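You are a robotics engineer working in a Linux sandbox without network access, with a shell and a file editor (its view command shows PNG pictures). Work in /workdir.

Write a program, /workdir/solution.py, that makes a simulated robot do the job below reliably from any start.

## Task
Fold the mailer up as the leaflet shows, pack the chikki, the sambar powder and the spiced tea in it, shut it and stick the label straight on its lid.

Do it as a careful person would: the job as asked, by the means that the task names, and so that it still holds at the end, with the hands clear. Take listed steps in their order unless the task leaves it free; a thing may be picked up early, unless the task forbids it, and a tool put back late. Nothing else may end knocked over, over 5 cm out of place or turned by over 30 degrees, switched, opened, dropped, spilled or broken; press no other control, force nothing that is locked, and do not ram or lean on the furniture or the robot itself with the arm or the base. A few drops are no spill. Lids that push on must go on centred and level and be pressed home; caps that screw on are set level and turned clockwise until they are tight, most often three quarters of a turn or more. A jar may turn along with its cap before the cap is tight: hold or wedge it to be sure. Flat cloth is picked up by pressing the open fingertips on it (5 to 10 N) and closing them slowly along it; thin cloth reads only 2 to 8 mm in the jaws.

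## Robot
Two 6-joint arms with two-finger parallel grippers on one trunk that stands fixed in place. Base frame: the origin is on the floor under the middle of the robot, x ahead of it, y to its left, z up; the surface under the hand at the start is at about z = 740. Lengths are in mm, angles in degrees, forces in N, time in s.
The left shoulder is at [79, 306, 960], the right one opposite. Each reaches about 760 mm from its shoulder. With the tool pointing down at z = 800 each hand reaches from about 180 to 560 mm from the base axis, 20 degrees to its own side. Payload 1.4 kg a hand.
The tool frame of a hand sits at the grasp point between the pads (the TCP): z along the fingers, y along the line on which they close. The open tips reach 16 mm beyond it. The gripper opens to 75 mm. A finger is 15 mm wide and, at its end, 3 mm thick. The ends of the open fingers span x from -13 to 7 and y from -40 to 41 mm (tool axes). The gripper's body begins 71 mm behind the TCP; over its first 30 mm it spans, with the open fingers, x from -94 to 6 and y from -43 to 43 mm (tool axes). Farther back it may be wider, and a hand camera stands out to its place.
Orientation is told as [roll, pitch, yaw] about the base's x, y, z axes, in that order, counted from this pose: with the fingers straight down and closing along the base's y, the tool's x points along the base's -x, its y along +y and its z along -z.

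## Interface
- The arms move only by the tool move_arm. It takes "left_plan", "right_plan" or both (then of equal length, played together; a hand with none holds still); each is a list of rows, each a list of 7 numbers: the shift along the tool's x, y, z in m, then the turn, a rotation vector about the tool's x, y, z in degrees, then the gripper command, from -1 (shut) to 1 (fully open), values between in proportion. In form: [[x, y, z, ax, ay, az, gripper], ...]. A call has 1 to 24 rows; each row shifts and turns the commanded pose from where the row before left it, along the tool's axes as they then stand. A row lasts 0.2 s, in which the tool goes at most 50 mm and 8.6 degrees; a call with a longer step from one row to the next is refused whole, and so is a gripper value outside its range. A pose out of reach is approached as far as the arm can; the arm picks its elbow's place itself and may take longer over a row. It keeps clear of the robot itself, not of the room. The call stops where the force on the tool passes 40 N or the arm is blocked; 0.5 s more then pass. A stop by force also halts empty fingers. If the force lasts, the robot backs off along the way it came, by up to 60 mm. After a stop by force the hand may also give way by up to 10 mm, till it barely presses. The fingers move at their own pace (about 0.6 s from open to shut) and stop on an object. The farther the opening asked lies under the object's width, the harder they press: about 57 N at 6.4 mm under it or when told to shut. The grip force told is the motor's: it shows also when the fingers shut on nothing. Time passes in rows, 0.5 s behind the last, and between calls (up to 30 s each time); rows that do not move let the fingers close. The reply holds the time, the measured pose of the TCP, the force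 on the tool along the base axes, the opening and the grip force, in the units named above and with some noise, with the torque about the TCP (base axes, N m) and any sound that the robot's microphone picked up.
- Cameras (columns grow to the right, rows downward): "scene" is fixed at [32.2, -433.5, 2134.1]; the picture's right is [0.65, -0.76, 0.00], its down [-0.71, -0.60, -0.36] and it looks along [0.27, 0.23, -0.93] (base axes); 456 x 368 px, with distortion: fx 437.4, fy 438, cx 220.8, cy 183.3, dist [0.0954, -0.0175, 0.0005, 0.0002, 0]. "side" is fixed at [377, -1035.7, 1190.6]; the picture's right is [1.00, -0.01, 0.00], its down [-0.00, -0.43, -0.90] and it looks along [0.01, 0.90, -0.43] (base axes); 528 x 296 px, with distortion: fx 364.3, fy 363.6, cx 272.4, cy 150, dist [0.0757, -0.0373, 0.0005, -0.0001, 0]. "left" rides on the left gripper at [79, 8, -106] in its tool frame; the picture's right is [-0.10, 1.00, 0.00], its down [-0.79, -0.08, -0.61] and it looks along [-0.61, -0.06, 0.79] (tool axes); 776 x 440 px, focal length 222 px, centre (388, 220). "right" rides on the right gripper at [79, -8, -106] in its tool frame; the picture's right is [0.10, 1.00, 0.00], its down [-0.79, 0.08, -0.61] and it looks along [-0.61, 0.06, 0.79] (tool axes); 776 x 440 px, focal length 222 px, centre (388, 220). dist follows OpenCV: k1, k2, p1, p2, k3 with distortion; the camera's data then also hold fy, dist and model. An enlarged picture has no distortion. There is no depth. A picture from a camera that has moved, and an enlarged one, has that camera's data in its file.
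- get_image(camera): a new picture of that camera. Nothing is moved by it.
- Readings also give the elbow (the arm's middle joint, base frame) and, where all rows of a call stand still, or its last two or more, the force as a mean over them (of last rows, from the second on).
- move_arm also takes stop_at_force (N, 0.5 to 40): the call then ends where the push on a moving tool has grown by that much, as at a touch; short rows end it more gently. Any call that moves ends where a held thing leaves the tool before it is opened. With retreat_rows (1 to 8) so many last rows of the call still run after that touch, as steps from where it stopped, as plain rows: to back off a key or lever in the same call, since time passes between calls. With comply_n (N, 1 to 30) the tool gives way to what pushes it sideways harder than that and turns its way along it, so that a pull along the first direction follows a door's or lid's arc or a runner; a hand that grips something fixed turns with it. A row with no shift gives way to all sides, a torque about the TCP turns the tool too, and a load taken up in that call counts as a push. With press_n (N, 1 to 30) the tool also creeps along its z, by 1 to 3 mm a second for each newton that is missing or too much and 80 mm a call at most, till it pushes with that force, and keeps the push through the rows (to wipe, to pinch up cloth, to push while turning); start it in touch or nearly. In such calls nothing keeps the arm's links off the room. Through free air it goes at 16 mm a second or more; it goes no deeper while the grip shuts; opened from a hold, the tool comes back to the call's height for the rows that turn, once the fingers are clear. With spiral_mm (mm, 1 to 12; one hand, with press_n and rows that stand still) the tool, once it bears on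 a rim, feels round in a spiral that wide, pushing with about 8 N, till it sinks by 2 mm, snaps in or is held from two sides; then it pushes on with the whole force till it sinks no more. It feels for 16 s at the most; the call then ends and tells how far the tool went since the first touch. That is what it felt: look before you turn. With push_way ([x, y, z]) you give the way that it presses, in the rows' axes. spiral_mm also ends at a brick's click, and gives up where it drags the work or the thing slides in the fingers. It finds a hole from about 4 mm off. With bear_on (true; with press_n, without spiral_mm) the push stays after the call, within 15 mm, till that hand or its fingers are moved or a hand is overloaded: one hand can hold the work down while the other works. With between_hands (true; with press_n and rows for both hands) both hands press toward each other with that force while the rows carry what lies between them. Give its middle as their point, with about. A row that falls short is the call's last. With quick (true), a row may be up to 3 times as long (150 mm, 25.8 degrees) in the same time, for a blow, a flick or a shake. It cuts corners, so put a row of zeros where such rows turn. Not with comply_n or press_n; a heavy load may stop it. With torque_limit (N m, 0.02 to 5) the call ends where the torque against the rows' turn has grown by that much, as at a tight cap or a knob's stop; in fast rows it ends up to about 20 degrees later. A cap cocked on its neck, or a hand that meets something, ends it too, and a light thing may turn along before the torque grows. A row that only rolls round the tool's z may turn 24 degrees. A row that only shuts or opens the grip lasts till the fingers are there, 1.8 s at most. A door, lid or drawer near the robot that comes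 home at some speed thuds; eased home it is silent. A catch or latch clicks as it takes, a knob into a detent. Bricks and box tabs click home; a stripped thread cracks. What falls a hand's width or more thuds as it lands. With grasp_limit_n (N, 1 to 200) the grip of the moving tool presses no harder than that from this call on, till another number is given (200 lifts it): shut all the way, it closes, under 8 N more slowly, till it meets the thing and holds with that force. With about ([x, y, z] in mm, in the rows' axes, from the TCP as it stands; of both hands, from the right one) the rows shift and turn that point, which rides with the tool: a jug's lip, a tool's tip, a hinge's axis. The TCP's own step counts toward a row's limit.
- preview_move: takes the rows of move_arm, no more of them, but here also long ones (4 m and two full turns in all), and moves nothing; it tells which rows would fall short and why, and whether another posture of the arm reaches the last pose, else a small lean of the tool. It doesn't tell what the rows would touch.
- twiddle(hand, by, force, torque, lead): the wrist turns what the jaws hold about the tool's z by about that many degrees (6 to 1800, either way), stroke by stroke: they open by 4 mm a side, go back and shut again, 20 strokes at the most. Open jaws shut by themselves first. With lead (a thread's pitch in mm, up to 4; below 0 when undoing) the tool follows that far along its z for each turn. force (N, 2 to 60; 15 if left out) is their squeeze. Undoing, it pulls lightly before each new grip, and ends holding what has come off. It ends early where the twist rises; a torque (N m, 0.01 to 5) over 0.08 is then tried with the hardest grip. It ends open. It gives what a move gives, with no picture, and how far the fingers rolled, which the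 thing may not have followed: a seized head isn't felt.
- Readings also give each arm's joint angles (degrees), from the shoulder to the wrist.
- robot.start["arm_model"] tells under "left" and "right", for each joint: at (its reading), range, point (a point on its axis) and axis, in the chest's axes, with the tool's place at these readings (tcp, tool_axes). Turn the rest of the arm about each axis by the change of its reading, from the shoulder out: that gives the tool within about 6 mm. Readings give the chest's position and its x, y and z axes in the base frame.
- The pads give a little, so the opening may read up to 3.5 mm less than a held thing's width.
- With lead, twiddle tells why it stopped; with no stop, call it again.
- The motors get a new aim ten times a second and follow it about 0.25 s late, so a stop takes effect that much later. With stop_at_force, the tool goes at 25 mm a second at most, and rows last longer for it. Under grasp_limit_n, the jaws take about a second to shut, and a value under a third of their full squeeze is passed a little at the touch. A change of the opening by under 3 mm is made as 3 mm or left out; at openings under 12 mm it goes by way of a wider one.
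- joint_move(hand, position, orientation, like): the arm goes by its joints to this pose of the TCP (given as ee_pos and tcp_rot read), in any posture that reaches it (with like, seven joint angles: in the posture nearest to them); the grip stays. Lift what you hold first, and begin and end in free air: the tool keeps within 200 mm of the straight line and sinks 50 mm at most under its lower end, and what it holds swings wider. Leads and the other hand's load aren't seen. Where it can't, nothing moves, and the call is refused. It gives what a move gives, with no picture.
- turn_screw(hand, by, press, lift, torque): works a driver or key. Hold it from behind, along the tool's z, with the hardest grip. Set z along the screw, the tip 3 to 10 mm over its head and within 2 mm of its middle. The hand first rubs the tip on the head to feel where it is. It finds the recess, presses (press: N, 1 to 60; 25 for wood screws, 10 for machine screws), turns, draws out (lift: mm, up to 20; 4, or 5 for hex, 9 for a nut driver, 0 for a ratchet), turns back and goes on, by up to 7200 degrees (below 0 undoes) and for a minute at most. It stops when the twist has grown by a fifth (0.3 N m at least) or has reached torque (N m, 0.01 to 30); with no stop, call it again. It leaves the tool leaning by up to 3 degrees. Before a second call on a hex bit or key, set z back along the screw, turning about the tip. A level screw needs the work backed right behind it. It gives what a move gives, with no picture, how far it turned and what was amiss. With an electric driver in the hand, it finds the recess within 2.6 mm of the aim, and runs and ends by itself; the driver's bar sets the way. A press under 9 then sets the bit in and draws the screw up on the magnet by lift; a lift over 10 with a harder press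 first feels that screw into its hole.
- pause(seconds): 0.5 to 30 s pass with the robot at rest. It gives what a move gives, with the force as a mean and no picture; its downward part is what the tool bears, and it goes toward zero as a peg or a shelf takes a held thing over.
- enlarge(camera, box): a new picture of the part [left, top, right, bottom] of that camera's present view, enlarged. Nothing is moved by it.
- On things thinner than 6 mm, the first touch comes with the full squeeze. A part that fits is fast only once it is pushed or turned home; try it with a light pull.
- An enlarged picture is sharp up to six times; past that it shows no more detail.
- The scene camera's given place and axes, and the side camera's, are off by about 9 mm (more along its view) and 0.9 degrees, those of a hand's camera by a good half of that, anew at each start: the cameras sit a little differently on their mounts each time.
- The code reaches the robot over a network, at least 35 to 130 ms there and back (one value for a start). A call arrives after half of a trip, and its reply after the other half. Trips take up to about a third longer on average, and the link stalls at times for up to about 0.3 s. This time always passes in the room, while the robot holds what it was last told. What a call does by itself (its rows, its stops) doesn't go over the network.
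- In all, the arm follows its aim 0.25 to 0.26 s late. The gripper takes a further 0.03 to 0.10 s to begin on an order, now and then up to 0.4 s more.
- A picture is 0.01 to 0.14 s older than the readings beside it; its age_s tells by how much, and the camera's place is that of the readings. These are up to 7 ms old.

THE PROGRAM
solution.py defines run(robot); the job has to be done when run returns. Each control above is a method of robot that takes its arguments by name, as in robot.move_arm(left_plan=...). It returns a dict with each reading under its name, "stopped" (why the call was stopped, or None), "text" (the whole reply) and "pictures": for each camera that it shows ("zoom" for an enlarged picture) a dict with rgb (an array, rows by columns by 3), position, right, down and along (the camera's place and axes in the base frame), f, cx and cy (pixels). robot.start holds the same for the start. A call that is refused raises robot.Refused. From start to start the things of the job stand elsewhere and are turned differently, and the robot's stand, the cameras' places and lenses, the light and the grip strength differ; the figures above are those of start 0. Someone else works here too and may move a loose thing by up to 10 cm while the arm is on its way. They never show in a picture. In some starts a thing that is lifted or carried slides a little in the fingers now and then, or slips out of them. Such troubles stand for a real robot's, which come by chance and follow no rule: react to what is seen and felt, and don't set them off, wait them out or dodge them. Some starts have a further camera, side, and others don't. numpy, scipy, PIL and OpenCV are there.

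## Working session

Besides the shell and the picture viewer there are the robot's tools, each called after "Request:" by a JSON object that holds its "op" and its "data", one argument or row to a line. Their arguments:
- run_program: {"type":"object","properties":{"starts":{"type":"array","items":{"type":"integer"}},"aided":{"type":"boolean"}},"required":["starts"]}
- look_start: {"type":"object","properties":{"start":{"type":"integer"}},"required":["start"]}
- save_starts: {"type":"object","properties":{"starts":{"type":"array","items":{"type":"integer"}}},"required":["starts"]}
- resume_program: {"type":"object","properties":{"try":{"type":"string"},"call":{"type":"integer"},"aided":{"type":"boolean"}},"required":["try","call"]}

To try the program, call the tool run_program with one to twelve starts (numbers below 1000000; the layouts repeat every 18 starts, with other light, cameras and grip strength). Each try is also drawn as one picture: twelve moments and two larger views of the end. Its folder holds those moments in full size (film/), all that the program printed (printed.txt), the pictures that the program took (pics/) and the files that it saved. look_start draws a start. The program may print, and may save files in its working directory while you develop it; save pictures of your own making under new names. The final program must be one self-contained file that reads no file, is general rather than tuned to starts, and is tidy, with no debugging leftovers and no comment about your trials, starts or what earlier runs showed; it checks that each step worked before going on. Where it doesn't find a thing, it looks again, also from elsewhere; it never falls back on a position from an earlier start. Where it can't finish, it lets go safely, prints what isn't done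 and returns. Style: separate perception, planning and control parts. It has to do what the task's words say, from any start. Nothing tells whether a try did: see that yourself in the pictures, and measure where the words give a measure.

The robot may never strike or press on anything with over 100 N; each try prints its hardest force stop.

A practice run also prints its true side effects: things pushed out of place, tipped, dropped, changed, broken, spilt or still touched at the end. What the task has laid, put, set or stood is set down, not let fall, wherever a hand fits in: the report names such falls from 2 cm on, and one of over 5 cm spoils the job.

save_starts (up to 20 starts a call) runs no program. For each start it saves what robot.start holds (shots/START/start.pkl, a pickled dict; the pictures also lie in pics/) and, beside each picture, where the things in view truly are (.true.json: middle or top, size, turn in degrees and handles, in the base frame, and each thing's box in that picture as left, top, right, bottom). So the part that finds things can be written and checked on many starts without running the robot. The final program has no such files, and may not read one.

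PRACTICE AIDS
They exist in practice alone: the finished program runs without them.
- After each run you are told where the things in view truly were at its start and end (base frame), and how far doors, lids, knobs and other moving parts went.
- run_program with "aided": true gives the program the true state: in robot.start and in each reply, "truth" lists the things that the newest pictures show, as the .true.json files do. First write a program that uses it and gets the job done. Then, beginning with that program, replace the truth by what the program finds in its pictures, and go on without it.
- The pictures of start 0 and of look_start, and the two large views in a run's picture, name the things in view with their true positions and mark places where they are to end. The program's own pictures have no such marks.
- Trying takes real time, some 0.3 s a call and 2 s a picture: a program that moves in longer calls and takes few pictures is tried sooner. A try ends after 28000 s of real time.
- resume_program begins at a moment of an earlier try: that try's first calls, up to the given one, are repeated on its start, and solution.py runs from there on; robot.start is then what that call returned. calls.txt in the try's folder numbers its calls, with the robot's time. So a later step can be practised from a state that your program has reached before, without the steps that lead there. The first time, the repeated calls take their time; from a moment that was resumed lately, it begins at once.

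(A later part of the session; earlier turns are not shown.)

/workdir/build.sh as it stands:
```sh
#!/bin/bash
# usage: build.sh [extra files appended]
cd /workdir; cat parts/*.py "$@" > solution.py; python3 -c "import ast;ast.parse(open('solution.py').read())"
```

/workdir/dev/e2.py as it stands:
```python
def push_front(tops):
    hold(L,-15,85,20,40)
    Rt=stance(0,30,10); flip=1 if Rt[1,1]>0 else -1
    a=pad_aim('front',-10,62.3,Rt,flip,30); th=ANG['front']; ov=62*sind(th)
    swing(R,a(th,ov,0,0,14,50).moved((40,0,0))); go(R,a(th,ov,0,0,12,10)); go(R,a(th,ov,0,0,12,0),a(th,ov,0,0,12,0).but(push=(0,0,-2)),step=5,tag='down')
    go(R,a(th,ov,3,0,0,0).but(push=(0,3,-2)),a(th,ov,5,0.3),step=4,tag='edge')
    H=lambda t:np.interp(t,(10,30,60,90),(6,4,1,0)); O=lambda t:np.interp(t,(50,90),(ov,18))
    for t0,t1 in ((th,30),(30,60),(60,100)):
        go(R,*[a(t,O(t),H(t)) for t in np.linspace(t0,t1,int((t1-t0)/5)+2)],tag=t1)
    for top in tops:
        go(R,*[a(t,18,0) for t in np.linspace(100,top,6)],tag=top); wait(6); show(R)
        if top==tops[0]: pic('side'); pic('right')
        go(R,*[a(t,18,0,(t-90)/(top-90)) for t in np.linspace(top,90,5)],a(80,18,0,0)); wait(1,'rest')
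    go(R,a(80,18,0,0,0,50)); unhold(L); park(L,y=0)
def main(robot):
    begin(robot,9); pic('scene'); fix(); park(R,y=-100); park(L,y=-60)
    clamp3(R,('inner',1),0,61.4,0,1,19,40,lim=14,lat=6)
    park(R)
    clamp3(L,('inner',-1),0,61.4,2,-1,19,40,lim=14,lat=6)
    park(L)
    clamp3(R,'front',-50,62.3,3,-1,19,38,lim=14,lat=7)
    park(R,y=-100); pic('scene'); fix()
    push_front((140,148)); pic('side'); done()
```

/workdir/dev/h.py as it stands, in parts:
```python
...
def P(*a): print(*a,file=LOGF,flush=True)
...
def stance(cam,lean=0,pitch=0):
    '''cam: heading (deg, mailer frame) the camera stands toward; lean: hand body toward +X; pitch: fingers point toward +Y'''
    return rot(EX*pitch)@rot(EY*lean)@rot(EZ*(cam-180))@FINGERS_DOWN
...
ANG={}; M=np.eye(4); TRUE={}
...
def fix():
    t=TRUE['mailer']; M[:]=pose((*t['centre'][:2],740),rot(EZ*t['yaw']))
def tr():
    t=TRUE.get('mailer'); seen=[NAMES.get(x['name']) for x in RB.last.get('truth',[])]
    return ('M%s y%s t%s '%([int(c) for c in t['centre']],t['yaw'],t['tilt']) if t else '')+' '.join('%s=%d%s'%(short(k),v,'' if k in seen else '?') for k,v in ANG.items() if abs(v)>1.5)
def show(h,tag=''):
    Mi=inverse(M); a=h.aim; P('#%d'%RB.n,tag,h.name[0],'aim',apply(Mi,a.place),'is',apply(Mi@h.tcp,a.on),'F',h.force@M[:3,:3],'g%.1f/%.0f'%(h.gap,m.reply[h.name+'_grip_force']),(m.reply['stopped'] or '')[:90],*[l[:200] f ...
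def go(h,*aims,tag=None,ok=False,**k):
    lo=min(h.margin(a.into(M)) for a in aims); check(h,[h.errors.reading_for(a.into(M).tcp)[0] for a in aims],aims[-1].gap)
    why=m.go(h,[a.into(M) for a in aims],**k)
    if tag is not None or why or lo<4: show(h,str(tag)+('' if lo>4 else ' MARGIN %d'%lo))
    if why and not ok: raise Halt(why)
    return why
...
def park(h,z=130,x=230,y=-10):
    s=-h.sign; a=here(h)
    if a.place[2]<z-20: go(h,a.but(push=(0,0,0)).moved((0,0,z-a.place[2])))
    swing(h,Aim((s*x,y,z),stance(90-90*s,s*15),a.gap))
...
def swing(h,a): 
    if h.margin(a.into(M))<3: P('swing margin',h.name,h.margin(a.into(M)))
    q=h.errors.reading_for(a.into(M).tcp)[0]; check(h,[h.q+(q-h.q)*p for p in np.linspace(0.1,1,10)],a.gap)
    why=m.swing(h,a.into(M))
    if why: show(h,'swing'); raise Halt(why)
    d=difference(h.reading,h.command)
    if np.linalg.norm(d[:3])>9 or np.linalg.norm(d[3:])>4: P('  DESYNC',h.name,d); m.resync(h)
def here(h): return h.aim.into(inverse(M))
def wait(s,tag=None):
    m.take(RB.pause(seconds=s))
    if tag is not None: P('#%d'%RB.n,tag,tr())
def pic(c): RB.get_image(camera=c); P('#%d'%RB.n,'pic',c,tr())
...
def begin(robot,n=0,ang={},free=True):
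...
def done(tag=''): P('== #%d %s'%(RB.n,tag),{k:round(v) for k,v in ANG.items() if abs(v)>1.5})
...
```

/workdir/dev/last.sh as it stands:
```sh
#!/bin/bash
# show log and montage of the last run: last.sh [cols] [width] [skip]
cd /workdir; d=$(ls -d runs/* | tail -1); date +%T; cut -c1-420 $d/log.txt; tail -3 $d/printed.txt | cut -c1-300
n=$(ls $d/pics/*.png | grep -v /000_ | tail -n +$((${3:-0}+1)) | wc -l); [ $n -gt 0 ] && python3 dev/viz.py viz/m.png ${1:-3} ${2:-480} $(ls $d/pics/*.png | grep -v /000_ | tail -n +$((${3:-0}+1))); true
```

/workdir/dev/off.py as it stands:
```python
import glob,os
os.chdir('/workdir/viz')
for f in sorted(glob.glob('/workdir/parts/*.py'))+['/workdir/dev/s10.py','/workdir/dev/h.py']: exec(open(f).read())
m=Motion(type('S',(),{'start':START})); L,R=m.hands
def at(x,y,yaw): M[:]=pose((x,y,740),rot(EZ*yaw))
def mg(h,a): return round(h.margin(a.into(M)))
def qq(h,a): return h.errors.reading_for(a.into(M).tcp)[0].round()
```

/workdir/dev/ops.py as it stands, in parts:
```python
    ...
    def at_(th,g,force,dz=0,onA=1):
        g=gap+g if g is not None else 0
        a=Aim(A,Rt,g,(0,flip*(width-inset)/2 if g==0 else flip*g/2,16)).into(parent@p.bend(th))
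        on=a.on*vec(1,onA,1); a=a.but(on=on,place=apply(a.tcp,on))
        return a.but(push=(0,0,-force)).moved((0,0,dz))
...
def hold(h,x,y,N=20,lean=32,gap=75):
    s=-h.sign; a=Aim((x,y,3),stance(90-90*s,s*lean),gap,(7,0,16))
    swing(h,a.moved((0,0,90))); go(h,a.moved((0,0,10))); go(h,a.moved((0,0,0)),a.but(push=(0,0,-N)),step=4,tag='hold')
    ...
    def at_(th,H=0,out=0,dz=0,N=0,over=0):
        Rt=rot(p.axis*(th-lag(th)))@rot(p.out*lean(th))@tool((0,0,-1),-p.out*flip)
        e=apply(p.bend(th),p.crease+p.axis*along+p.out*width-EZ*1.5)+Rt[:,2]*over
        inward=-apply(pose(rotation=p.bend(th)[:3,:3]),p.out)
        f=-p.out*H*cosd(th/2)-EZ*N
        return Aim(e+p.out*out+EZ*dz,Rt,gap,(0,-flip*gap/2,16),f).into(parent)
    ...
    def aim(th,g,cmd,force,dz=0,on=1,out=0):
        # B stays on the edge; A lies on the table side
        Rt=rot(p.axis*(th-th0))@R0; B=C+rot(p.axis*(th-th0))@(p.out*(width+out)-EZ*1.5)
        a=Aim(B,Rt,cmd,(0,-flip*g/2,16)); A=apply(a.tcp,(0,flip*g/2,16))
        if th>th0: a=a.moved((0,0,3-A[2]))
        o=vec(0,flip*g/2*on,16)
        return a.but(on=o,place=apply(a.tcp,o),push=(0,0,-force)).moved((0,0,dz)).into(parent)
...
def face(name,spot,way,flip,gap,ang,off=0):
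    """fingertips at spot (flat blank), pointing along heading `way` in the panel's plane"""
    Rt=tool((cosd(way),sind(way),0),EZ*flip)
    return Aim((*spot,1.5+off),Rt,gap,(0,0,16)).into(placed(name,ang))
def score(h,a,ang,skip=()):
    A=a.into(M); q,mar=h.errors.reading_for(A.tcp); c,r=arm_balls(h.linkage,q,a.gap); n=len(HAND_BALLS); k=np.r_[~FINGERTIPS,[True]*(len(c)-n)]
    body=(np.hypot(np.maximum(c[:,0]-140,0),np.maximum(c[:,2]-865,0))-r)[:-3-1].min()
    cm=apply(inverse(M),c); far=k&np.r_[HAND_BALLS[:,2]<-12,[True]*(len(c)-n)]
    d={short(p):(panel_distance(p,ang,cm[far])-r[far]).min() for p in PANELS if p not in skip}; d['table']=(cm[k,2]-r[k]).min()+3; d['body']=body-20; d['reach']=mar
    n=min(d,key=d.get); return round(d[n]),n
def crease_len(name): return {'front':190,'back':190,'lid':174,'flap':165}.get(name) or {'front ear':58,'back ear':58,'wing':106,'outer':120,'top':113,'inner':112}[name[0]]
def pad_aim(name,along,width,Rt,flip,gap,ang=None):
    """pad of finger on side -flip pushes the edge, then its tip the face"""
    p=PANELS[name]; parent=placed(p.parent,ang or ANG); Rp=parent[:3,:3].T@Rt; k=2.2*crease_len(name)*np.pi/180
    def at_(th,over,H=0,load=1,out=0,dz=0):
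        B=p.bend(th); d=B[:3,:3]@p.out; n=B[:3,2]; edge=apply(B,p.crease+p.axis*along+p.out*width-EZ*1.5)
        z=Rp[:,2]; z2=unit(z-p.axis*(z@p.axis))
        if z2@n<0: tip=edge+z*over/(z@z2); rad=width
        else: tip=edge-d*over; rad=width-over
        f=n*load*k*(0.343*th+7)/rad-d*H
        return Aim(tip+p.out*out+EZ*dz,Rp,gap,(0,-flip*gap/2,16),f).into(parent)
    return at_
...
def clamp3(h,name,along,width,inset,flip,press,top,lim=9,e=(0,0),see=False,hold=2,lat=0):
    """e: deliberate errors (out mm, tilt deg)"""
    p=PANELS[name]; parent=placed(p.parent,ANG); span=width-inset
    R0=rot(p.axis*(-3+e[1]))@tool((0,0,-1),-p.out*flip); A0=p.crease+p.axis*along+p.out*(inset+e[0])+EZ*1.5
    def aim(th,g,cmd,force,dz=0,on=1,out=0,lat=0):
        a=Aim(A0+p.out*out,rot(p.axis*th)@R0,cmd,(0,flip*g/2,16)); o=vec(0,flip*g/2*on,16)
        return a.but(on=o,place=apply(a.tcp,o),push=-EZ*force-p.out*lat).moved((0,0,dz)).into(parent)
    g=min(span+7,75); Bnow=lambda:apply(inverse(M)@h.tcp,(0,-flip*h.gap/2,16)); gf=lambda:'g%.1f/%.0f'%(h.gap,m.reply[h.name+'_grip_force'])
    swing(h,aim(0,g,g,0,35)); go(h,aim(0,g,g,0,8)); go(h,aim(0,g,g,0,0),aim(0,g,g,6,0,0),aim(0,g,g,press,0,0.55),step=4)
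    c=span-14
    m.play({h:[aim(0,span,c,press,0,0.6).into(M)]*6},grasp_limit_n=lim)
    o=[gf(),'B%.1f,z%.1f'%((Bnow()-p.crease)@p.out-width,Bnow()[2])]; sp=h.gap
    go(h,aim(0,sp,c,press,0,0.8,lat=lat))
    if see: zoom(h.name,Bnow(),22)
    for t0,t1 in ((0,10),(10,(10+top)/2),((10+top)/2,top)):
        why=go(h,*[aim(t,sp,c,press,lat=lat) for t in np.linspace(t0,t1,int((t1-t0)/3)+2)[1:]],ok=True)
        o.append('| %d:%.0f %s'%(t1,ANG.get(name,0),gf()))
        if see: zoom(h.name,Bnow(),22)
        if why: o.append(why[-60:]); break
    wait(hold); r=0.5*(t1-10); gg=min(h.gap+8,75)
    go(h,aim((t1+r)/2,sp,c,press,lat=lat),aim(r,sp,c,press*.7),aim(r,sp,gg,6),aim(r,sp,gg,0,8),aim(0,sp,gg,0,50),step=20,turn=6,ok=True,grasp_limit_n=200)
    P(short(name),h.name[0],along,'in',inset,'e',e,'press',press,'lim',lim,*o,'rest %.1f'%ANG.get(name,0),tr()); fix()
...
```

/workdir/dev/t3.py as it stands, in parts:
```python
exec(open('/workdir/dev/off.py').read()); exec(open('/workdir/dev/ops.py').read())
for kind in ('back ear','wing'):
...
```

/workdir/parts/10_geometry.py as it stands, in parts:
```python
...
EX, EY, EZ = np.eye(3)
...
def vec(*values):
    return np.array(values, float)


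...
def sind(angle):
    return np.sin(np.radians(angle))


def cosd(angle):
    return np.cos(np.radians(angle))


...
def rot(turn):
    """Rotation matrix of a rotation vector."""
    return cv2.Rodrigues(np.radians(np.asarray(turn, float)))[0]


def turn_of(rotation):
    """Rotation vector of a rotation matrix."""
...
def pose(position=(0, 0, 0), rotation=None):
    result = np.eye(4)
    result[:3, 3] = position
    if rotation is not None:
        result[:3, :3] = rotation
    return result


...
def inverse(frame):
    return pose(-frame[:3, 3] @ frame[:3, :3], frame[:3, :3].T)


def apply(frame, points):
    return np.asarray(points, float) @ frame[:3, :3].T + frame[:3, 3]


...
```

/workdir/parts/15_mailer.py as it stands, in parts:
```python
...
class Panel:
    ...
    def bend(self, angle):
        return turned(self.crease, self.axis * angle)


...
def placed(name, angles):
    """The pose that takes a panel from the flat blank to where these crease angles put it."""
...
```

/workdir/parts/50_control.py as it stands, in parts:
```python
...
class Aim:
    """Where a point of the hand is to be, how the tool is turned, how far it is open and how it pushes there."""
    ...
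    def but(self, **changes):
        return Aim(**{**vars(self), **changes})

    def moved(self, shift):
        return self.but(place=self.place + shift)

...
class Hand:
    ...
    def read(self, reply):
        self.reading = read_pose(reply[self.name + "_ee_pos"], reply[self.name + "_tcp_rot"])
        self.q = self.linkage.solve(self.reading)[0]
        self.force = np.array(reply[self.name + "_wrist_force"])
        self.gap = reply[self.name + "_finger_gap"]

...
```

View /workdir/viz/m.png

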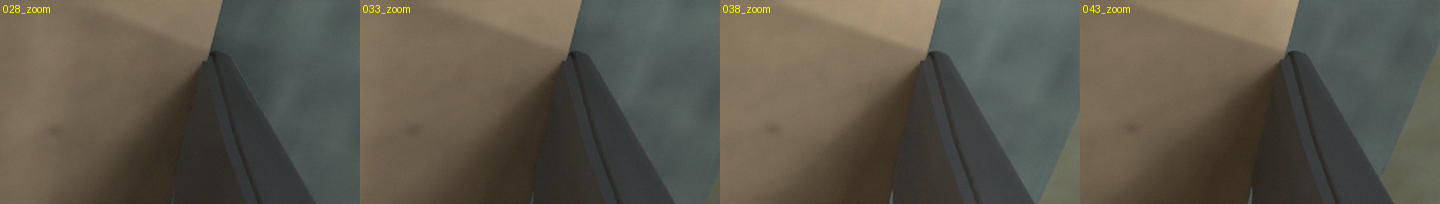

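View /workdir/runs/037_start10/film.png

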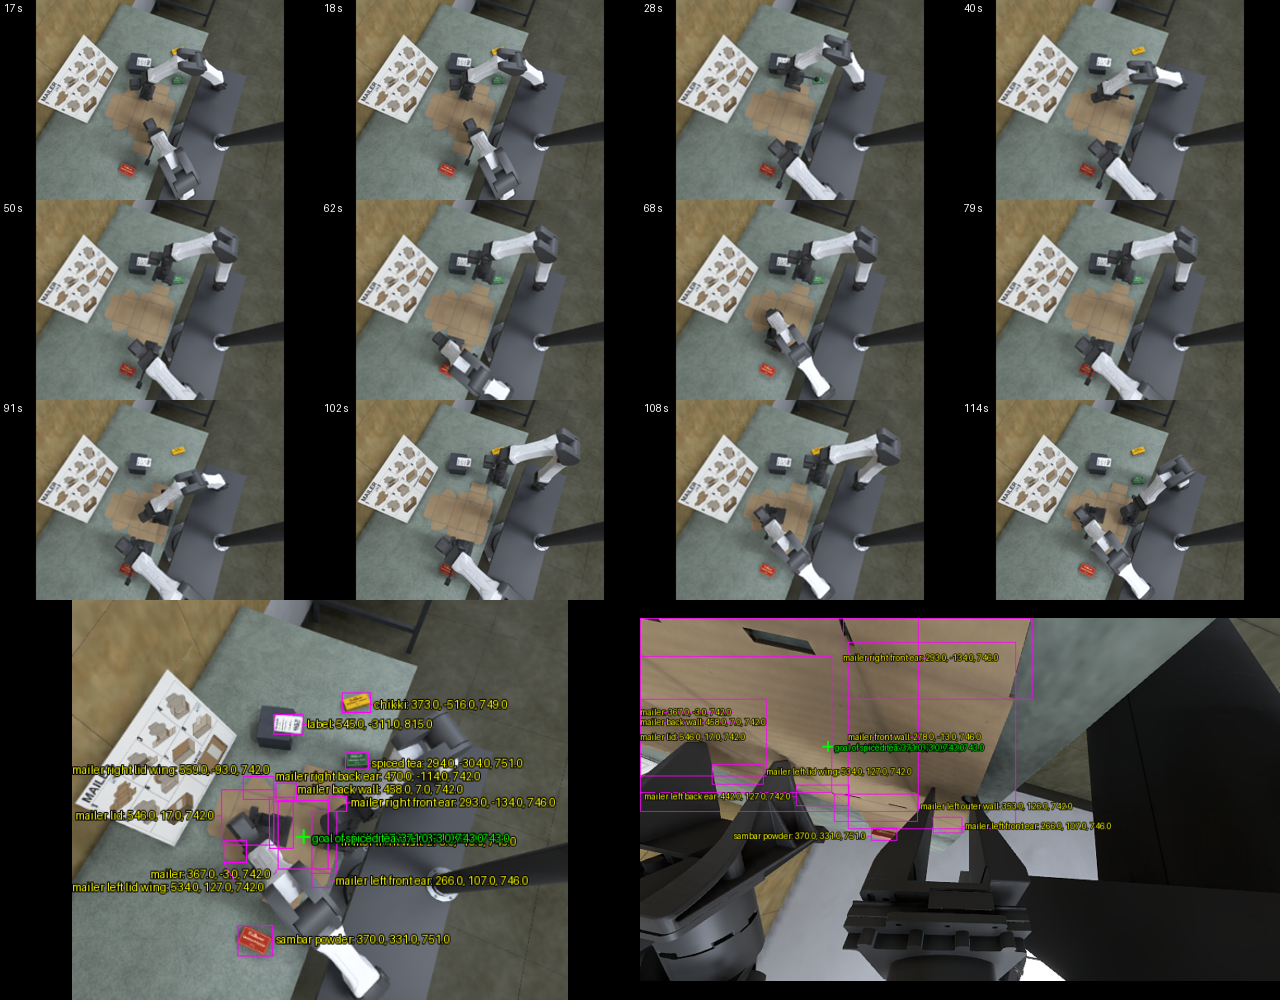

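```bash
cd /workdir && tail -8 runs/037_start10/calls.txt; cat runs/037_start10/printed.txt | cut -c1-400; ls runs/037_start10/film
```

```text
54 101.6 s get_image
55 103.9 s move_arm
56 105.1 s move_arm
57 107.9 s move_arm
58 109.7 s move_arm
59 110.8 s move_arm
60 112.0 s move_arm
61 113.7 s move_arm
00_17s.png
01_18s.png
02_28s.png
03_40s.png
04_50s.png
05_62s.png
06_68s.png
07_79s.png
08_91s.png
09_102s.png
10_108s.png
11_114s.png
```

```bash
cd /workdir && python3 - <<'E'
s=open('dev/ops.py').read()
s=s.replace("    def at_(th,over,H=0,load=1,out=0,dz=0):\n        B=p.bend(th)","    def at_(th,over,H=0,load=1,out=0,dz=0):\n        gap=gaps(th) if callable(gaps) else gaps\n        B=p.bend(th)").replace("def pad_aim(name,along,width,Rt,flip,gap,ang=None):","def pad_aim(name,along,width,Rt,flip,gaps,ang=None):")
s=s.replace("go(h,aim((t1+r)/2,sp,c,press,lat=lat),aim(r,sp,c,press*.7),aim(r,sp,gg,6),aim(r,sp,gg,0,8),aim(0,sp,gg,0,50),step=20,turn=6,ok=True,grasp_limit_n=200)",
 "r+=9; go(h,aim(r,sp,c,press,lat=lat/2),ok=True); go(h,aim(r,sp,gg,press*.7),aim(r,sp,gg,6),aim(r,sp,gg,0,8),aim(0,sp,gg,0,50),step=20,turn=6,ok=True,grasp_limit_n=200)")
open('dev/ops.py','w').write(s)
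s=open('dev/h.py').read()
s=s.replace("'F',h.force@M[:3,:3],","'F',h.force@M[:3,:3],'o%.0f'%np.linalg.norm((L if h is R else R).force),")
open('dev/h.py','w').write(s)
s=open('dev/e2.py').read()
s=s.replace("Rt,flip,30)","Rt,flip,lambda t:np.interp(t,(45,100),(75,25)))").replace("hold(L,-15,85,20,40)","hold(L,-15,85,17,40)")
s=s[:s.index('def main')]+'''def main(robot):
    begin(robot,54,{'front':12.8,('inner',1):13.9,('inner',-1):13.7})
    push_front((140,148)); pic('side'); done()
'''
open('dev/e2.py','w').write(s)
E
./build.sh dev/s10.py dev/h.py dev/ops.py dev/e2.py
```

```text
(no output)
```

Request:
{"op": "resume_program", "data": {
  "try": "037_start10",
  "call": 54,
  "aided": true
}}

```text
start 10: the program ran to its end; ended at 153 s after 27 calls; force stops 0; side effects: none; picture: runs/038_start10/film.png
truly, at the start (base frame, mm): mailer middle [391.0, -20.0, 741.0], turned -73.0 degrees; chikki middle [373.0, -516.0, 749.0], turned -139.0 degrees; mailer inside top [395.0, -19.0, 743.0], turned -73.0 degrees; sambar powder middle [370.0, 331.0, 751.0], turned 179.0 degrees; spiced tea middle [294.0, -304.0, 751.0], turned -154.0 degrees; label middle [545.0, -311.0, 815.0], turned -74.0 degrees; mailer right front ear middle [341.0, -162.0, 741.0], turned to -0.0 degrees (shut 90.0, open 0.0); mailer right wall top middle [439.0, -178.0, 741.0], turned to 0.0 degrees (shut 90.0, open 0.0); mailer right inner wall middle [449.0, -210.0, 741.0], turned to 0.0 degrees (shut 90.0, open 0.0); mailer right outer wall middle [429.0, -144.0, 741.0], turned to -0.0 degrees (shut 90.0, open 0.0); mailer left inner wall middle [333.0, 170.0, 741.0], turned to 0.0 degrees (shut 90.0, open 0.0); mailer front wall middle [304.0, -46.0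, 741.0], turned to 0.0 degrees (shut 90.0, open 0.0); mailer left wall top middle [343.0, 138.0, 741.0], turned to 0.0 degrees (shut 90.0, open 0.0); mailer right back ear middle [511.0, -110.0, 741.0], turned to 0.0 degrees (shut 90.0, open 0.0); label feeder middle [581.0, -300.0, 777.0], turned -74.0 degrees; mailer left outer wall middle [353.0, 104.0, 741.0], turned to -0.0 degrees (shut 90.0, open 0.0)
truly, at the end (base frame, mm): mailer middle [371.0, -2.0, 742.0], turned -84.0 degrees; chikki middle [373.0, -516.0, 749.0], turned -139.0 degrees; mailer inside top [375.0, -1.0, 743.0], turned -84.0 degrees; sambar powder middle [370.0, 331.0, 751.0], turned 179.0 degrees; spiced tea middle [294.0, -304.0, 751.0], turned -154.0 degrees; label middle [545.0, -311.0, 815.0], turned -74.0 degrees; mailer front wall middle [311.0, -8.0, 773.0], turned to 87.6 degrees (shut 90.0, open 0.0); mailer left inner wall middle [349.0, 196.0, 748.0], turned to 13.8 degrees (shut 90.0, open 0.0); mailer right front ear middle [319.0, -129.0, 771.0], turned to -13.8 degrees (shut 90.0, open 0.0); mailer left front ear middle [292.0, 111.0, 771.0], turned to -13.8 degrees (shut 90.0, open 0.0); mailer left wall top middle [353.0, 162.0, 742.0], turned to -1.2 degrees (shut 90.0, open 0.0); mailer right outer wall middle [386.0, -131.0, 742.0], turned to 0.1 degrees (shut 90.0, open 0.0); mailer left outer wall middle [357.0, 128.0, 742.0], turned to 0.1 degrees (shut 90.0, open 0.0); mailer back wall middle [461.0, 8.0, 742.0], turned to -0.0 degrees (shut 90.0, open 0.0); mailer right wall top middle [390.0, -165.0, 742.0], turned to -1.0 degrees (shut 90.0, open 0.0); mailer left back ear middle [447.0, 129.0, 742.0], turned to 0.4 degrees (shut 90.0, open 0.0)
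truly, parts that move: mailer right front ear turns from 90 (shut) to 0 (open) degrees: -0 at the start, -30.1 to 0.2 on the way, -13.8 at the end; mailer right wall top turns from 90 (shut) to 0 (open) degrees: 0 at the start, -1.3 to 3.2 on the way, -1 at the end; mailer right inner wall turns from 90 (shut) to 0 (open) degrees: 0 at the start, 0 to 39.3 on the way, 13.9 at the end; mailer right outer wall turns from 90 (shut) to 0 (open) degrees: -0 at the start, -0.1 to 0.8 on the way, 0.1 at the end; mailer left inner wall turns from 90 (shut) to 0 (open) degrees: 0 at the start, 0 to 39.3 on the way, 13.8 at the end; mailer front wall turns from 90 (shut) to 0 (open) degrees: 0 at the start, 0 to 147.6 on the way, 87.6 at the end; mailer left wall top turns from 90 (shut) to 0 (open) degrees: 0 at the start, -1.4 to 3.6 on the way, -1.2 at the end; mailer right back ear turns from 90 (shut) to 0 (open) degrees: 0 at the start, 0 to 0.1 on the way, 0.1 at the end
```

```bash
cd /workdir && dev/last.sh 3 520 0
```

```text
09:53:31
#59 hold l aim [-15.  85.   3.] is [-17.4  81.5   0.8] F [-1.7 -3.2 18.7] o1 g74.5/0  M[369, -1, 741] y-84.0 t0 front=12? i+=13 i-=13?
#62 down r aim [   2.1 -129.7    0.3] is [   2.9 -131.1    4.8] F [ 3.6  0.6 11. ] o19 g74.5/0  M[369, -2, 741] y-84.0 t0 front=12 i+=13? i-=13?
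#63 edge r aim [   2.1 -117.7    0.3] is [   2.4 -116.2    7.1] F [ 0.3 -4.4  2.5] o18 g74.9/3  M[370, -1, 741] y-84.0 t0 front=13 i+=13? i-=13?
#64 30 r aim [   2.1 -111.3   17.8] is [   2.3 -112.5   18.1] F [-0.5 -4.7 -1.6] o20 g74.9/2  M[370, -1, 742] y-84.0 t0 front=23 i+=13? i-=13?
#65 60 r aim [  1.5 -88.9  40.1] is [   2.9 -102.6   37.4] F [-1.2 -5.1 -1. ] o17 g62.3/3  M[370, -1, 744] y-84.0 t2 front=37 i+=13? i-=13? back=2
#66 100 r aim [ 10.  -52.8  45.4] is [  3.6 -38.2  52.4] F [-0.1 -5.5  0.9] o20 g25.2/2  M[371, -2, 742] y-84.0 t0 front=112 i+=13? i-=13?
#67 140 r aim [ 10.  -26.   31.1] is [  4.4 -16.6  39.4] F [ 0.3 -6.2  7.5] o19 g25.2/2  M[371, -2, 741] y-84.0 t0 front=139 i+=13? i-=13? fe+=-9 fe-=-9
#68  r aim [ 10.  -26.   31.1] is [  5.  -16.4  39.1] F [-0.6 -5.2  6.9] o19 g25.2/1  M[371, -2, 741] y-84.0 t0 front=140 i+=13? i-=13? fe+=-11 fe-=-11
#69 pic side M[371, -2, 741] y-84.0 t0 front=140 i+=13? i-=13? fe+=-11 fe-=-11
#70 pic right M[371, -2, 741] y-84.0 t0 front=140 i+=13? i-=13? fe+=-11 fe-=-11
  arms gap 10
#72 rest M[371, -2, 741] y-84.0 t0 front=82 i+=13? i-=13?
  arms gap 14
#73 148 r aim [ 10.  -22.2  26.2] is [ 10.2 -11.1  38. ] F [ 4.  -8.8 13.3] o19 g24.8/2  M[371, -2, 741] y-84.0 t0 front=144 i+=13? i-=13? fe+=-19 fe-=-19
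#74  r aim [ 10.  -22.2  26.2] is [10.1 -9.7 35.8] F [ 1.6 -5.3 11.6] o19 g24.8/1  M[371, -2, 741] y-84.0 t0 front=147 i+=13? i-=13? fe+=-30 fe-=-30
  arms gap 6
#76 rest M[371, -2, 741] y-84.0 t0 front=87 i+=13? i-=13? fe+=-13 fe-=-13
#81 pic side M[371, -2, 742] y-84.0 t0 front=87 i+=13? i-=13 fe+=-13 fe-=-13
== #81  {'front': 88, ('inner', 1): 14, ('inner', -1): 14, ('front ear', 1): -14, ('front ear', -1): -14}
```

```bash
cd /workdir && cat > dev/t3.py <<'E'
exec(open('/workdir/dev/off.py').read()); exec(open('/workdir/dev/ops.py').read())
for px,py,yaw in ((340,0,-90),(371,-2,-84),(380,60,-90),(380,120,-90),(400,0,-90)):
  at(px,py,yaw)
  for h in (L,R):
    s=-h.sign; nm=('wing',s); sk=[nm,'back','lid']; spot=(s*120,185)
    for flip in (1,-1):
      rows=[]
      for lam in (-10,0,10,20,30,45):
        o=[]
        for t,l in ((16,0),(40,-10),(65,-25),(95,-40),(120,-50),(146,-55)):
            o.append(max((score(h,face(nm,spot,90+s*(90+lam),flip,4,ang),ang,sk)[0],e) for e in (15,30,45) for ang in [{'back':t,nm:e,'lid':l,'front':88}]))
        rows.append('%3d: '%lam+' '.join('%3d@%d'%x for x in o))
      if flip==s: print(px,py,h.name,flip); print('\n'.join(rows))
E
python3 dev/t3.py | paste - - - - - - - | awk -F'\t' '{print $1; print "  " $2 "   |" $5; print "  " $3 "   |" $6; print "  " $4 "   |" $7}'
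```

```text
340 0 left -1
  -10:  48@45  50@45  39@45  19@45 -24@45 -75@15   | 20:   1@45  36@45  50@45  49@45  32@30  19@15
    0:  46@45  48@45  50@45  32@30  14@15 -33@15   | 30: -21@45  12@45  39@45  42@45  43@30  24@15
   10:  25@45  47@45  49@45  37@45  23@30  14@15   | 45: -51@45 -19@45   7@45  20@30  21@15  21@15
340 0 right 1
  -10:  48@45  50@45  39@45  19@45 -24@45 -75@15   | 20:   1@45  36@45  50@45  49@45  32@30  19@15
    0:  46@45  48@45  50@45  32@30  14@15 -33@15   | 30: -21@45  13@45  39@45  42@45  43@30  25@15
   10:  25@45  47@45  49@45  37@45  23@30  14@15   | 45: -51@45 -19@45   7@45  20@30  21@15  21@15
371 -2 left -1
  -10:  51@45  54@45  40@45  20@45 -21@45 -66@15   | 20:   2@45  36@45  50@45  50@45  32@30  18@15
    0:  47@45  51@45  50@45  33@30  10@45 -33@15   | 30: -22@45  12@45  41@45  43@30  43@30  24@15
   10:  26@45  49@45  52@45  38@45  23@30   9@15   | 45: -53@45 -20@45   8@45  21@15  21@15  21@15
371 -2 right 1
  -10:  43@45  46@45  46@45  32@45  -9@45 -61@30   | 20: -29@45   6@45  37@45  50@45  38@45  22@15
    0:  19@45  45@45  45@45  41@45  26@30 -18@15   | 30: -51@45 -17@45  14@45  42@45  42@45  32@15
   10:  -6@45  29@45  46@45  47@45  29@30  13@15   | 45: -79@45 -47@45 -16@45  19@45  21@15  21@15
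380 60 left -1
  -10:  44@45  44@45  44@45  27@45 -13@45 -72@30   | 20: -20@45  15@45  46@45  48@45  33@45  20@15
    0:  28@45  43@45  43@45  36@45  22@30 -25@15   | 30: -41@45  -7@45  24@45  42@45  42@45  30@15
   10:   4@45  38@45  44@45  45@45  26@30   9@30   | 45: -68@45 -36@45 -13@45  19@45  21@15  21@15
380 60 right 1
  -10:  51@45  56@45  52@45  27@45  -9@45 -49@15   | 20: -21@45  13@45  43@45  50@45  44@30  29@15
    0:  28@45  52@45  55@45  40@45  18@45 -20@15   | 30: -44@45 -11@45  20@45  43@30  43@30  35@15
   10:   4@45  37@45  53@45  50@45  34@30  15@15   | 45: -76@45 -44@45 -14@45  20@30  21@15  21@15
380 120 left -1
  -10:  40@45  38@45  36@45  30@45  -7@45 -81@45   | 20: -23@45  10@45  37@45  44@45  36@45  21@30
    0:  22@45  40@45  38@45  35@45  18@45 -36@30   | 30: -43@45 -10@45  18@45  42@45  42@45  28@30
   10:  -2@45  32@45  41@45  39@45  27@45  11@30   | 45: -68@45 -36@45 -16@45  19@45  21@15  21@15
380 120 right 1
  -10:  44@45  62@45  55@45  29@45  -2@45 -39@15   | 20: -26@45   7@45  36@45  50@45  49@30  34@15
    0:  25@30  53@45  61@45  46@45  21@45 -15@15   | 30: -50@45 -17@45  12@45  43@30  43@30  40@15
   10:   0@30  30@45  57@45  56@45  39@30  13@15   | 45: -84@45 -52@45 -23@45  19@45  21@15  21@15
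400 0 left -1
  -10:  44@45  49@45  51@45  30@45  -8@45 -57@30   | 20: -29@45   6@45  37@45  50@45  39@45  27@15
    0:  20@45  47@45  49@45  41@45  22@30 -17@15   | 30: -51@45 -17@45  14@45  42@45  43@30  36@15
   10:  -5@45  30@45  48@45  51@45  35@30  17@15   | 45: -81@45 -48@45 -18@45  19@45  21@15  21@15
400 0 right 1
  -10:  44@45  49@45  51@45  30@45  -8@45 -56@30   | 20: -29@45   6@45  37@45  50@45  39@45  27@15
    0:  20@45  47@45  49@45  41@45  22@30 -17@15   | 30: -51@45 -17@45  14@45  42@45  43@30  36@15
   10:  -5@45  30@45  48@45  51@45  35@30  17@15   | 45: -81@45 -48@45 -18@45  19@45  21@15  21@15
```

```bash
cd /workdir && cat >> dev/ops.py <<'E'
def moment(th,L): return np.sign(th)*2.2*L*np.radians(min(abs(th),0.343*abs(th)+7))
def wall_hold(h,x,N=8,lean=25):
    s=-h.sign; th=ANG['front']
    def a(g,up=0): return face('front',(x+s*up*sind(lean),-98-up*cosd(lean)),90+s*lean,-s,g,{'front':th})
    swing(h,a(35,80)); go(h,a(35,35),a(35,0)); go(h,a(0),a(0),a(0),a(0).but(push=(0,0,-N)),tag='wallhold'); return a
def wing_aim(s,spot):
    nm=('wing',s)
    def a(back,lid,fold,lam,gap=0,load=1,axial=4,out=0,off=0):
        ang={'back':back,'lid':lid,nm:fold}; way=90+s*(90+lam)
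        r=face(nm,(s*spot[0]-out*cosd(way),spot[1]-out*sind(way)),way,s,gap,ang,off)
        B=placed('back',ang)[:3,:3]; V=(moment(back,190)-moment(lid,174))/62.7+0.4
        return r.but(push=load*(V*B[:,2]-axial*B[:,1]))
    return a
E
cat > dev/e2.py <<'E'
def main(robot):
    begin(robot,81,{'front':87.6,('inner',1):13.9,('inner',-1):13.7}); park(R,y=-60)
    clamp3(L,'back',-112,60,1,-1,19,45,lim=14,lat=7,hold=4)
    park(L,x=260,y=100); pic('left'); fix()
    wall_hold(R,-10)
    a=wing_aim(-1,(102,153)); b=ANG['back']; Lid=placed('lid',{'back':b})
    o=a(b,0,38,3,32,0); o=o.moved(-Lid[:3,2]*6)
    swing(L,o.moved((-45,0,25))); go(L,o.moved((-45,0,0)),o,tag='in'); pic('left')
    go(L,a(b,0,38,3,0,0),a(b,0,38,3,0,0),a(b,0,38,3,0,0),tag='shut')
    for t0,t1 in (((b,0,38),(40,-15,42)),((40,-15,42),(65,-30,40)),((65,-30,40),(95,-42,32))):
        go(L,*[a(*p,3) for p in np.linspace(t0,t1,6)[1:]],tag=t1)
    pic('side'); wait(3)
    go(L,a(80,-35,32,3,0,.5),tag='ease')
    go(L,a(80,-35,32,3,9,.5),a(80,-35,32,3,9,.5),a(80,-35,32,25,9,.5),a(80,-35,32,25,0,.5),a(80,-35,32,25,0,.5),a(80,-35,32,25,0,.5),tag='regrip',ok=True)
    for t0,t1 in (((80,-35,32),(110,-48,28)),((110,-48,28),(130,-52,20)),((130,-52,20),(144,-55,15))):
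        go(L,*[a(*p,25) for p in np.linspace(t0,t1,6)[1:]],tag=t1)
    pic('side'); wait(6); show(L)
    go(L,*[a(*p[:3],25,0,p[3]) for p in np.linspace((144,-55,15,1),(87,-30,15,0),8)[1:]],tag='return')
    go(L,a(87,-30,15,25,30,0),a(87,-30,15,25,30,0),a(87,-30,15,25,30,0,out=50),tag='off',ok=True)
    x=here(R).but(push=(0,0,0)); go(R,x,x.but(gap=35),x.but(gap=35).moved((20,0,60)),ok=True); pic('side'); done()
E
./build.sh dev/s10.py dev/h.py dev/ops.py dev/e2.py
```

```text
(no output)
```

Request:
{"op": "resume_program", "data": {
  "try": "038_start10",
  "call": 81,
  "aided": true
}}

```text
start 10: the program ran to its end; ended at 224 s after 40 calls; force stops 0; side effects: none; picture: runs/039_start10/film.png
truly, at the start (base frame, mm): mailer middle [391.0, -20.0, 741.0], turned -73.0 degrees; chikki middle [373.0, -516.0, 749.0], turned -139.0 degrees; mailer inside top [395.0, -19.0, 743.0], turned -73.0 degrees; sambar powder middle [370.0, 331.0, 751.0], turned 179.0 degrees; spiced tea middle [294.0, -304.0, 751.0], turned -154.0 degrees; label middle [545.0, -311.0, 815.0], turned -74.0 degrees; mailer right front ear middle [341.0, -162.0, 741.0], turned to -0.0 degrees (shut 90.0, open 0.0); mailer right wall top middle [439.0, -178.0, 741.0], turned to 0.0 degrees (shut 90.0, open 0.0); mailer right inner wall middle [449.0, -210.0, 741.0], turned to 0.0 degrees (shut 90.0, open 0.0); mailer right outer wall middle [429.0, -144.0, 741.0], turned to -0.0 degrees (shut 90.0, open 0.0); mailer left inner wall middle [333.0, 170.0, 741.0], turned to 0.0 degrees (shut 90.0, open 0.0); mailer front wall middle [304.0, -46.0, 741.0], turned to 0.0 degrees (shut 90.0, open 0.0); mailer left wall top middle [343.0, 138.0, 741.0],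 turned to 0.0 degrees (shut 90.0, open 0.0); mailer right back ear middle [511.0, -110.0, 741.0], turned to 0.0 degrees (shut 90.0, open 0.0); label feeder middle [581.0, -300.0, 777.0], turned -74.0 degrees; mailer left outer wall middle [353.0, 104.0, 741.0], turned to -0.0 degrees (shut 90.0, open 0.0)
truly, at the end (base frame, mm): mailer middle [370.0, -6.0, 755.0], turned -84.0 degrees; chikki middle [373.0, -516.0, 749.0], turned -139.0 degrees; mailer inside top [374.0, -5.0, 756.0], turned -84.0 degrees; sambar powder middle [370.0, 331.0, 751.0], turned 179.0 degrees; spiced tea middle [294.0, -304.0, 751.0], turned -154.0 degrees; label middle [545.0, -311.0, 815.0], turned -74.0 degrees; mailer front wall middle [313.0, -12.0, 800.0], turned to 77.6 degrees (shut 90.0, open 0.0); mailer right front ear middle [320.0, -132.0, 799.0], turned to -13.7 degrees (shut 90.0, open 0.0); mailer left back ear middle [444.0, 124.0, 743.0], turned to 1.4 degrees (shut 90.0, open 0.0); mailer left inner wall middle [351.0, 191.0, 764.0], turned to 13.9 degrees (shut 90.0, open 0.0); mailer left wall top middle [352.0, 158.0, 756.0], turned to -0.1 degrees (shut 90.0, open 0.0); mailer left outer wall middle [356.0, 123.0, 756.0], turned to 1.1 degrees (shut 90.0, open 0.0); mailer left front ear middle [294.0, 107.0, 799.0], turned to -13.7 degrees (shut 90.0, open 0.0); mailer left lid wing middle [536.0, 121.0, 751.0], turned to 21.3 degrees (shut 90.0, open 0.0); mailer right outer wall middle [384.0, -135.0, 755.0], turned to -0.1 degrees (shut 90.0, open 0.0); mailer back wall middle [458.0, 4.0, 742.0], turned to 13.9 degrees (shut 90.0, open 0.0)
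truly, parts that move: mailer right front ear turns from 90 (shut) to 0 (open) degrees: -0 at the start, -30.1 to 0.2 on the way, -13.7 at the end; mailer right wall top turns from 90 (shut) to 0 (open) degrees: 0 at the start, -1.1 to 0 on the way, -1 at the end; mailer right inner wall turns from 90 (shut) to 0 (open) degrees: 0 at the start, 0 to 14 on the way, 14 at the end; mailer right outer wall turns from 90 (shut) to 0 (open) degrees: -0 at the start, -0.1 to 0.8 on the way, -0.1 at the end; mailer left inner wall turns from 90 (shut) to 0 (open) degrees: 0 at the start, 0 to 13.9 on the way, 13.9 at the end; mailer front wall turns from 90 (shut) to 0 (open) degrees: 0 at the start, 0 to 147.6 on the way, 77.6 at the end; mailer left wall top turns from 90 (shut) to 0 (open) degrees: 0 at the start, -1.2 to 0 on the way, -0.1 at the end; mailer right back ear turns from 90 (shut) to 0 (open) degrees: 0 at the start, 0 to 0.1 on the way, 0.1 at the end
```

```bash
cd /workdir && dev/last.sh 3 520 0
```

```text
10:00:22
back l -112 in 1 e (0, 0) press 19 lim 14 g59.1/12 B0.3,z-0.6 | 10:9 g58.1/16 | 27:26 g57.0/10 | 45:43 g56.0/13 rest 18.3 M[374, -1, 761] y-84.0 t19 front=87? i+=14 i-=13 fe+=-13 fe-=-13 back=18
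#98 pic left M[374, -1, 761] y-84.0 t19 front=87? i+=14 i-=13 fe+=-13 fe-=-13 back=18?
#101 wallhold r aim [-10.  -60.6  40.5] is [ -0.3 -70.5  23.2] F [-1.5  1.3  1.2] o1 g2.1/59  M[365, -14, 750] y-84.0 t5 front=86 i+=14? i-=13 fe+=-13 fe-=-13 o-=2 back=16 be-=1
#103 in l aim [-98.8 148.   31.9] is [-103.2  149.6   29.9] F [-1.6  4.4 -1.1] o1 g31.8/0  M[364, -18, 751] y-85.0 t4 front=87 i+=14? i-=13? fe+=-13 fe-=-13 o-=3 back=17 be-=1
#104 pic left M[364, -18, 751] y-85.0 t4 front=87 i+=14? i-=13? fe+=-13 fe-=-13 o-=3 back=17 be-=1
#105 shut l aim [-98.8 146.3  37.7] is [-98.3 146.2  45.3] F [-0.8  2.1  1.5] o1 g2.1/59  M[363, -19, 750] y-86.0 t4 front=87 i+=14? i-=13? fe+=-13 fe-=-13 o-=3 back=10 be-=2 w-=40 lid=5
#106 (40, -15, 42) l aim [-98.1 131.2  64.1] is [-96.1 121.8  63.2] F [0.8 4.7 0.4] o2 g2.1/59  M[347, -22, 749] y-85.0 t4 front=92 i+=14? i-=13? fe+=-13 fe-=-13 o-=2 back=20 w-=44
#107 (65, -30, 40) l aim [-98.5 105.6  84.2] is [-99.5  99.4  80. ] F [ 0.   8.6 -1.6] o3 g2.1/59  M[339, -22, 750] y-85.0 t3 front=95 i+=14? i-=13? fe+=-13 fe-=-13 back=29 w-=44
#108 (95, -42, 32) l aim [-99.7  66.   93.7] is [-104.    71.3   89.9] F [-0.5  6.8  3.6] o4 g2.1/59  M[334, -23, 749] y-84.0 t4 front=94 i+=14? i-=13? fe+=-13 fe-=-13 o-=2 back=41 w-=38 lid=10
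#109 pic side M[334, -23, 749] y-84.0 t4 front=94 i+=14? i-=13? fe+=-13 fe-=-13 o-=2 back=41 w-=38 lid=10
#111 ease l aim [-99.7  86.4  91. ] is [-102.7   85.8   83. ] F [-1.3 -0.5  1.7] o2 g2.1/59  M[335, -23, 749] y-85.0 t4 front=94 i+=14? i-=13? fe+=-13 fe-=-13 o-=3 back=35 w-=38 lid=7
#112 regrip l aim [-99.7  86.4  91. ] is [-100.2   63.1   80.6] F [ 0.2 -2.1  0.1] o2 g0.0/45  M[351, -21, 749] y-84.0 t4 front=91 i+=14? i-=13 fe+=-13 fe-=-13 o-=3 back=13 be-=2 w-=21 lid=7?
#113 (110, -48, 28) l aim [-100.2   46.    91.4] is [-112.9   -8.6   57.6] F [0.1 0.2 0.5] o1 g0.0/45  M[351, -21, 749] y-84.0 t4 front=91 i+=14? i-=13 fe+=-13 fe-=-13 o-=3 back=13 be-=2 w-=21 lid=7?
#114 (130, -52, 20) l aim [-101.1   20.2   81.2] is [-119.4  -34.1   39.2] F [ 0.1  1.1 -0.6] o2 g0.0/44  M[352, -21, 749] y-84.0 t4 front=91 i+=14? i-=13 fe+=-13 fe-=-13 o-=3 back=13 be-=2 w-=21? lid=7?
#115 (144, -55, 15) l aim [-101.5    4.9   69.7] is [-122.7  -43.4   24.2] F [0.4 0.7 1.7] o1 g0.0/45  M[352, -21, 749] y-84.0 t4 front=91 i+=14? i-=13 fe+=-13 fe-=-13 o-=3 back=13 be-=2 w-=21? lid=7?
#116 pic side M[352, -21, 749] y-84.0 t4 front=91 i+=14? i-=13 fe+=-13 fe-=-13 o-=3 back=13 be-=2 w-=21? lid=7?
#117  l aim [-101.5    4.9   69.7] is [-122.7  -43.7   24.1] F [-1.2  0.3  0.4] o2 g0.0/44  M[352, -21, 749] y-84.0 t4 front=91 i+=14? i-=13 fe+=-13 fe-=-13 o-=3 back=13 be-=2 w-=21? lid=7?
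#118 return l aim [-101.5   76.1   92.5] is [-101.8   75.6   91.4] F [ 0.9 -6.8  1.4] o2 g0.0/45  M[352, -21, 749] y-84.0 t4 front=91 i+=14? i-=13 fe+=-13 fe-=-13 o-=3 back=13 be-=2 w-=21 lid=7?
#119 off l aim [-145.3   77.7  116.6] is [-144.9   78.2  116. ] F [ 0.8 -3.7  1. ] o1 g30.1/0  M[352, -21, 749] y-84.0 t4 front=91 i+=14? i-=13 fe+=-13 fe-=-13 o-=3 back=13 be-=2 w-=21 lid=7?
#121 pic side M[370, -6, 755] y-84.0 t13 front=77 i+=14? i-=13 fe+=-13 fe-=-13 back=13 w-=21 lid=7?
== #121  {'front': 78, ('inner', 1): 14, ('inner', -1): 14, ('front ear', 1): -14, ('front ear', -1): -14, 'back': 14, ('wing', -1): 21, 'lid': 7}
```

View /workdir/viz/m.png

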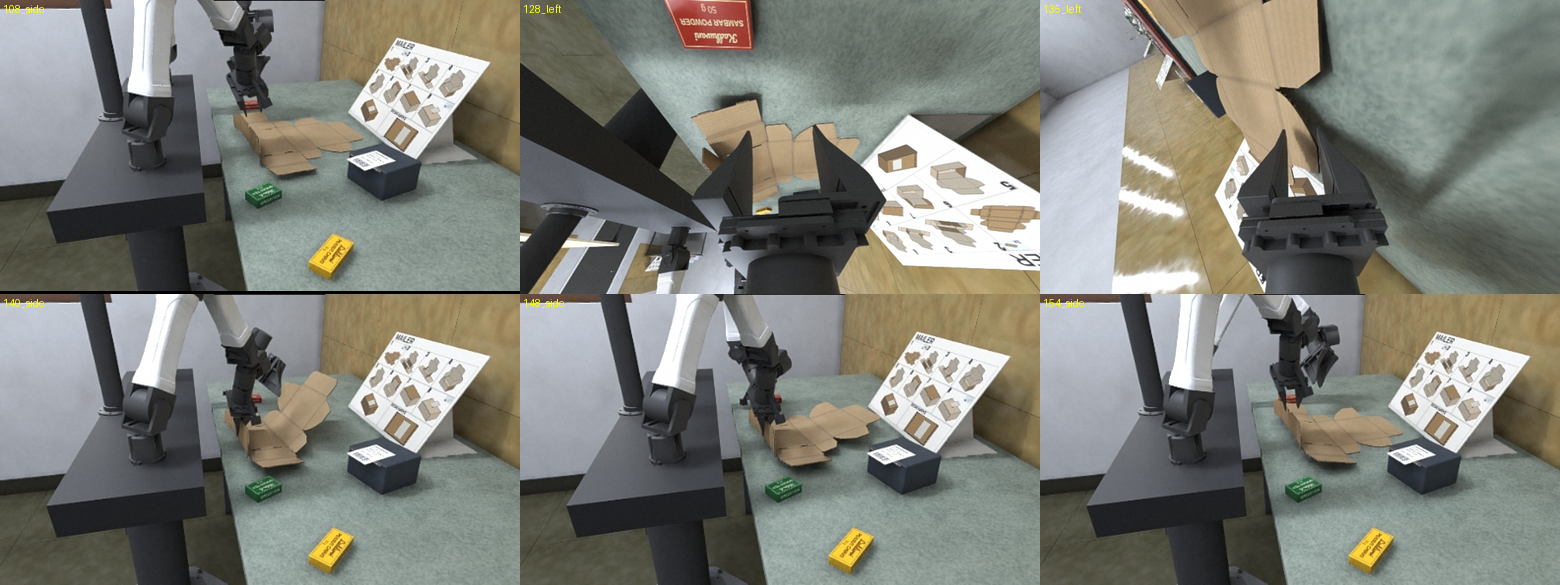

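```bash
cd /workdir && cat >> dev/ops.py <<'E'
def deep_hold(h,x,N=16,lean=22):
    s=-h.sign; Rt=stance(90-90*s,s*lean)
    def a(y,z,g,n=0): return Aim((x+s*z*sind(lean)/cosd(lean),y,3+z),Rt,g,(7,0,16),(0,0,-n))
    swing(h,a(-45,125,75)); go(h,a(-45,40,75),step=30); go(h,a(-50,8,75),a(-52,0,75,3),step=8)
    go(h,a(-57,0,30,3),a(-59,0,0,3),a(-59,0,0,3),a(-59,0,0,3),a(-59,0,0,N),step=15,tag='deep'); fix(); return a
def deep_off(h):
    x=here(h).but(push=(0,0,0)); go(h,x,x.but(gap=25).moved((0,0,1)),x.but(gap=25).moved((0,0,3)),x.but(gap=25).moved(-x.rotation[:,2]*90),ok=True)
class Track:
    def __init__(s,h): s.h,s.off=h,np.zeros(3)
    def __call__(s,*aims,tag=None,gain=1,**k):
        h=s.h; why=go(h,*[a.moved(s.off) for a in aims],**k)
        e=apply(inverse(M)@h.tcp,aims[-1].on)-aims[-1].place; s.off-=gain*e
        if tag is not None: P('#%d'%RB.n,tag,h.name[0],'err',e,'rot',turn_of((inverse(M)@h.tcp)[:3,:3]@aims[-1].rotation.T),'off',s.off,'F',h.force@M[:3,:3],'g%.1f'%h.gap,tr())
        return why
E
cat > dev/e2.py <<'E'
def wing_pass(h,lam,path,fold,end,hold=5):
    s=-h.sign; a=wing_aim(s,(102,153)); b,l=ANG['back'],ANG.get('lid',0); w=ANG.get(('wing',s),0); Lid=placed('lid',ANG)
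    o=a(b,l,fold,lam,32,0).moved(-Lid[:3,2]*(fold-w)/6.3); out=Lid[:3,:3]@vec(s*cosd(lam),sind(lam),0)*45
    swing(h,o.moved(out+EZ*25)); go(h,o.moved(out),o,tag='in')
    go(h,*[a(b,l,fold,lam,0,0)]*3,tag='shut'); T=Track(h); path=[(b,l,fold)]+path
    for t0,t1 in zip(path,path[1:]):
        T(*[a(*p,lam) for p in np.linspace(t0,t1,5)[1:]],tag=t1)
    for i in range(2): T(*[a(*t1,lam)]*8,tag='hold')
    pic('side'); wait(hold-3); show(h); off=T.off
    go(h,*[a(*p[:3],lam,0,p[3]).moved(off*p[3]) for p in np.linspace((*t1,1),(*end,0),8)[1:]],tag='return')
    go(h,a(*end,lam,30,0),a(*end,lam,30,0),a(*end,lam,30,0,out=50),tag='off',ok=True)
def main(robot):
    begin(robot,98,{'front':87.6,('inner',1):13.9,('inner',-1):13.7,'back':18.3}); pic('scene'); M[:]=pose((371,-1.5,740),rot(EZ*-84))
    deep_hold(R,-15)
    wing_pass(L,0,[(35,-12,42),(55,-25,42),(80,-35,38),(105,-45,30)],38,(62,-22,15))
    wing_pass(L,25,[(85,-35,25),(110,-45,20),(128,-52,10),(143,-55,0)],25,(87,-29,8),7)
    deep_off(R); pic('side'); done()
E
./build.sh dev/s10.py dev/h.py dev/ops.py dev/e2.py
```

```text
(no output)
```

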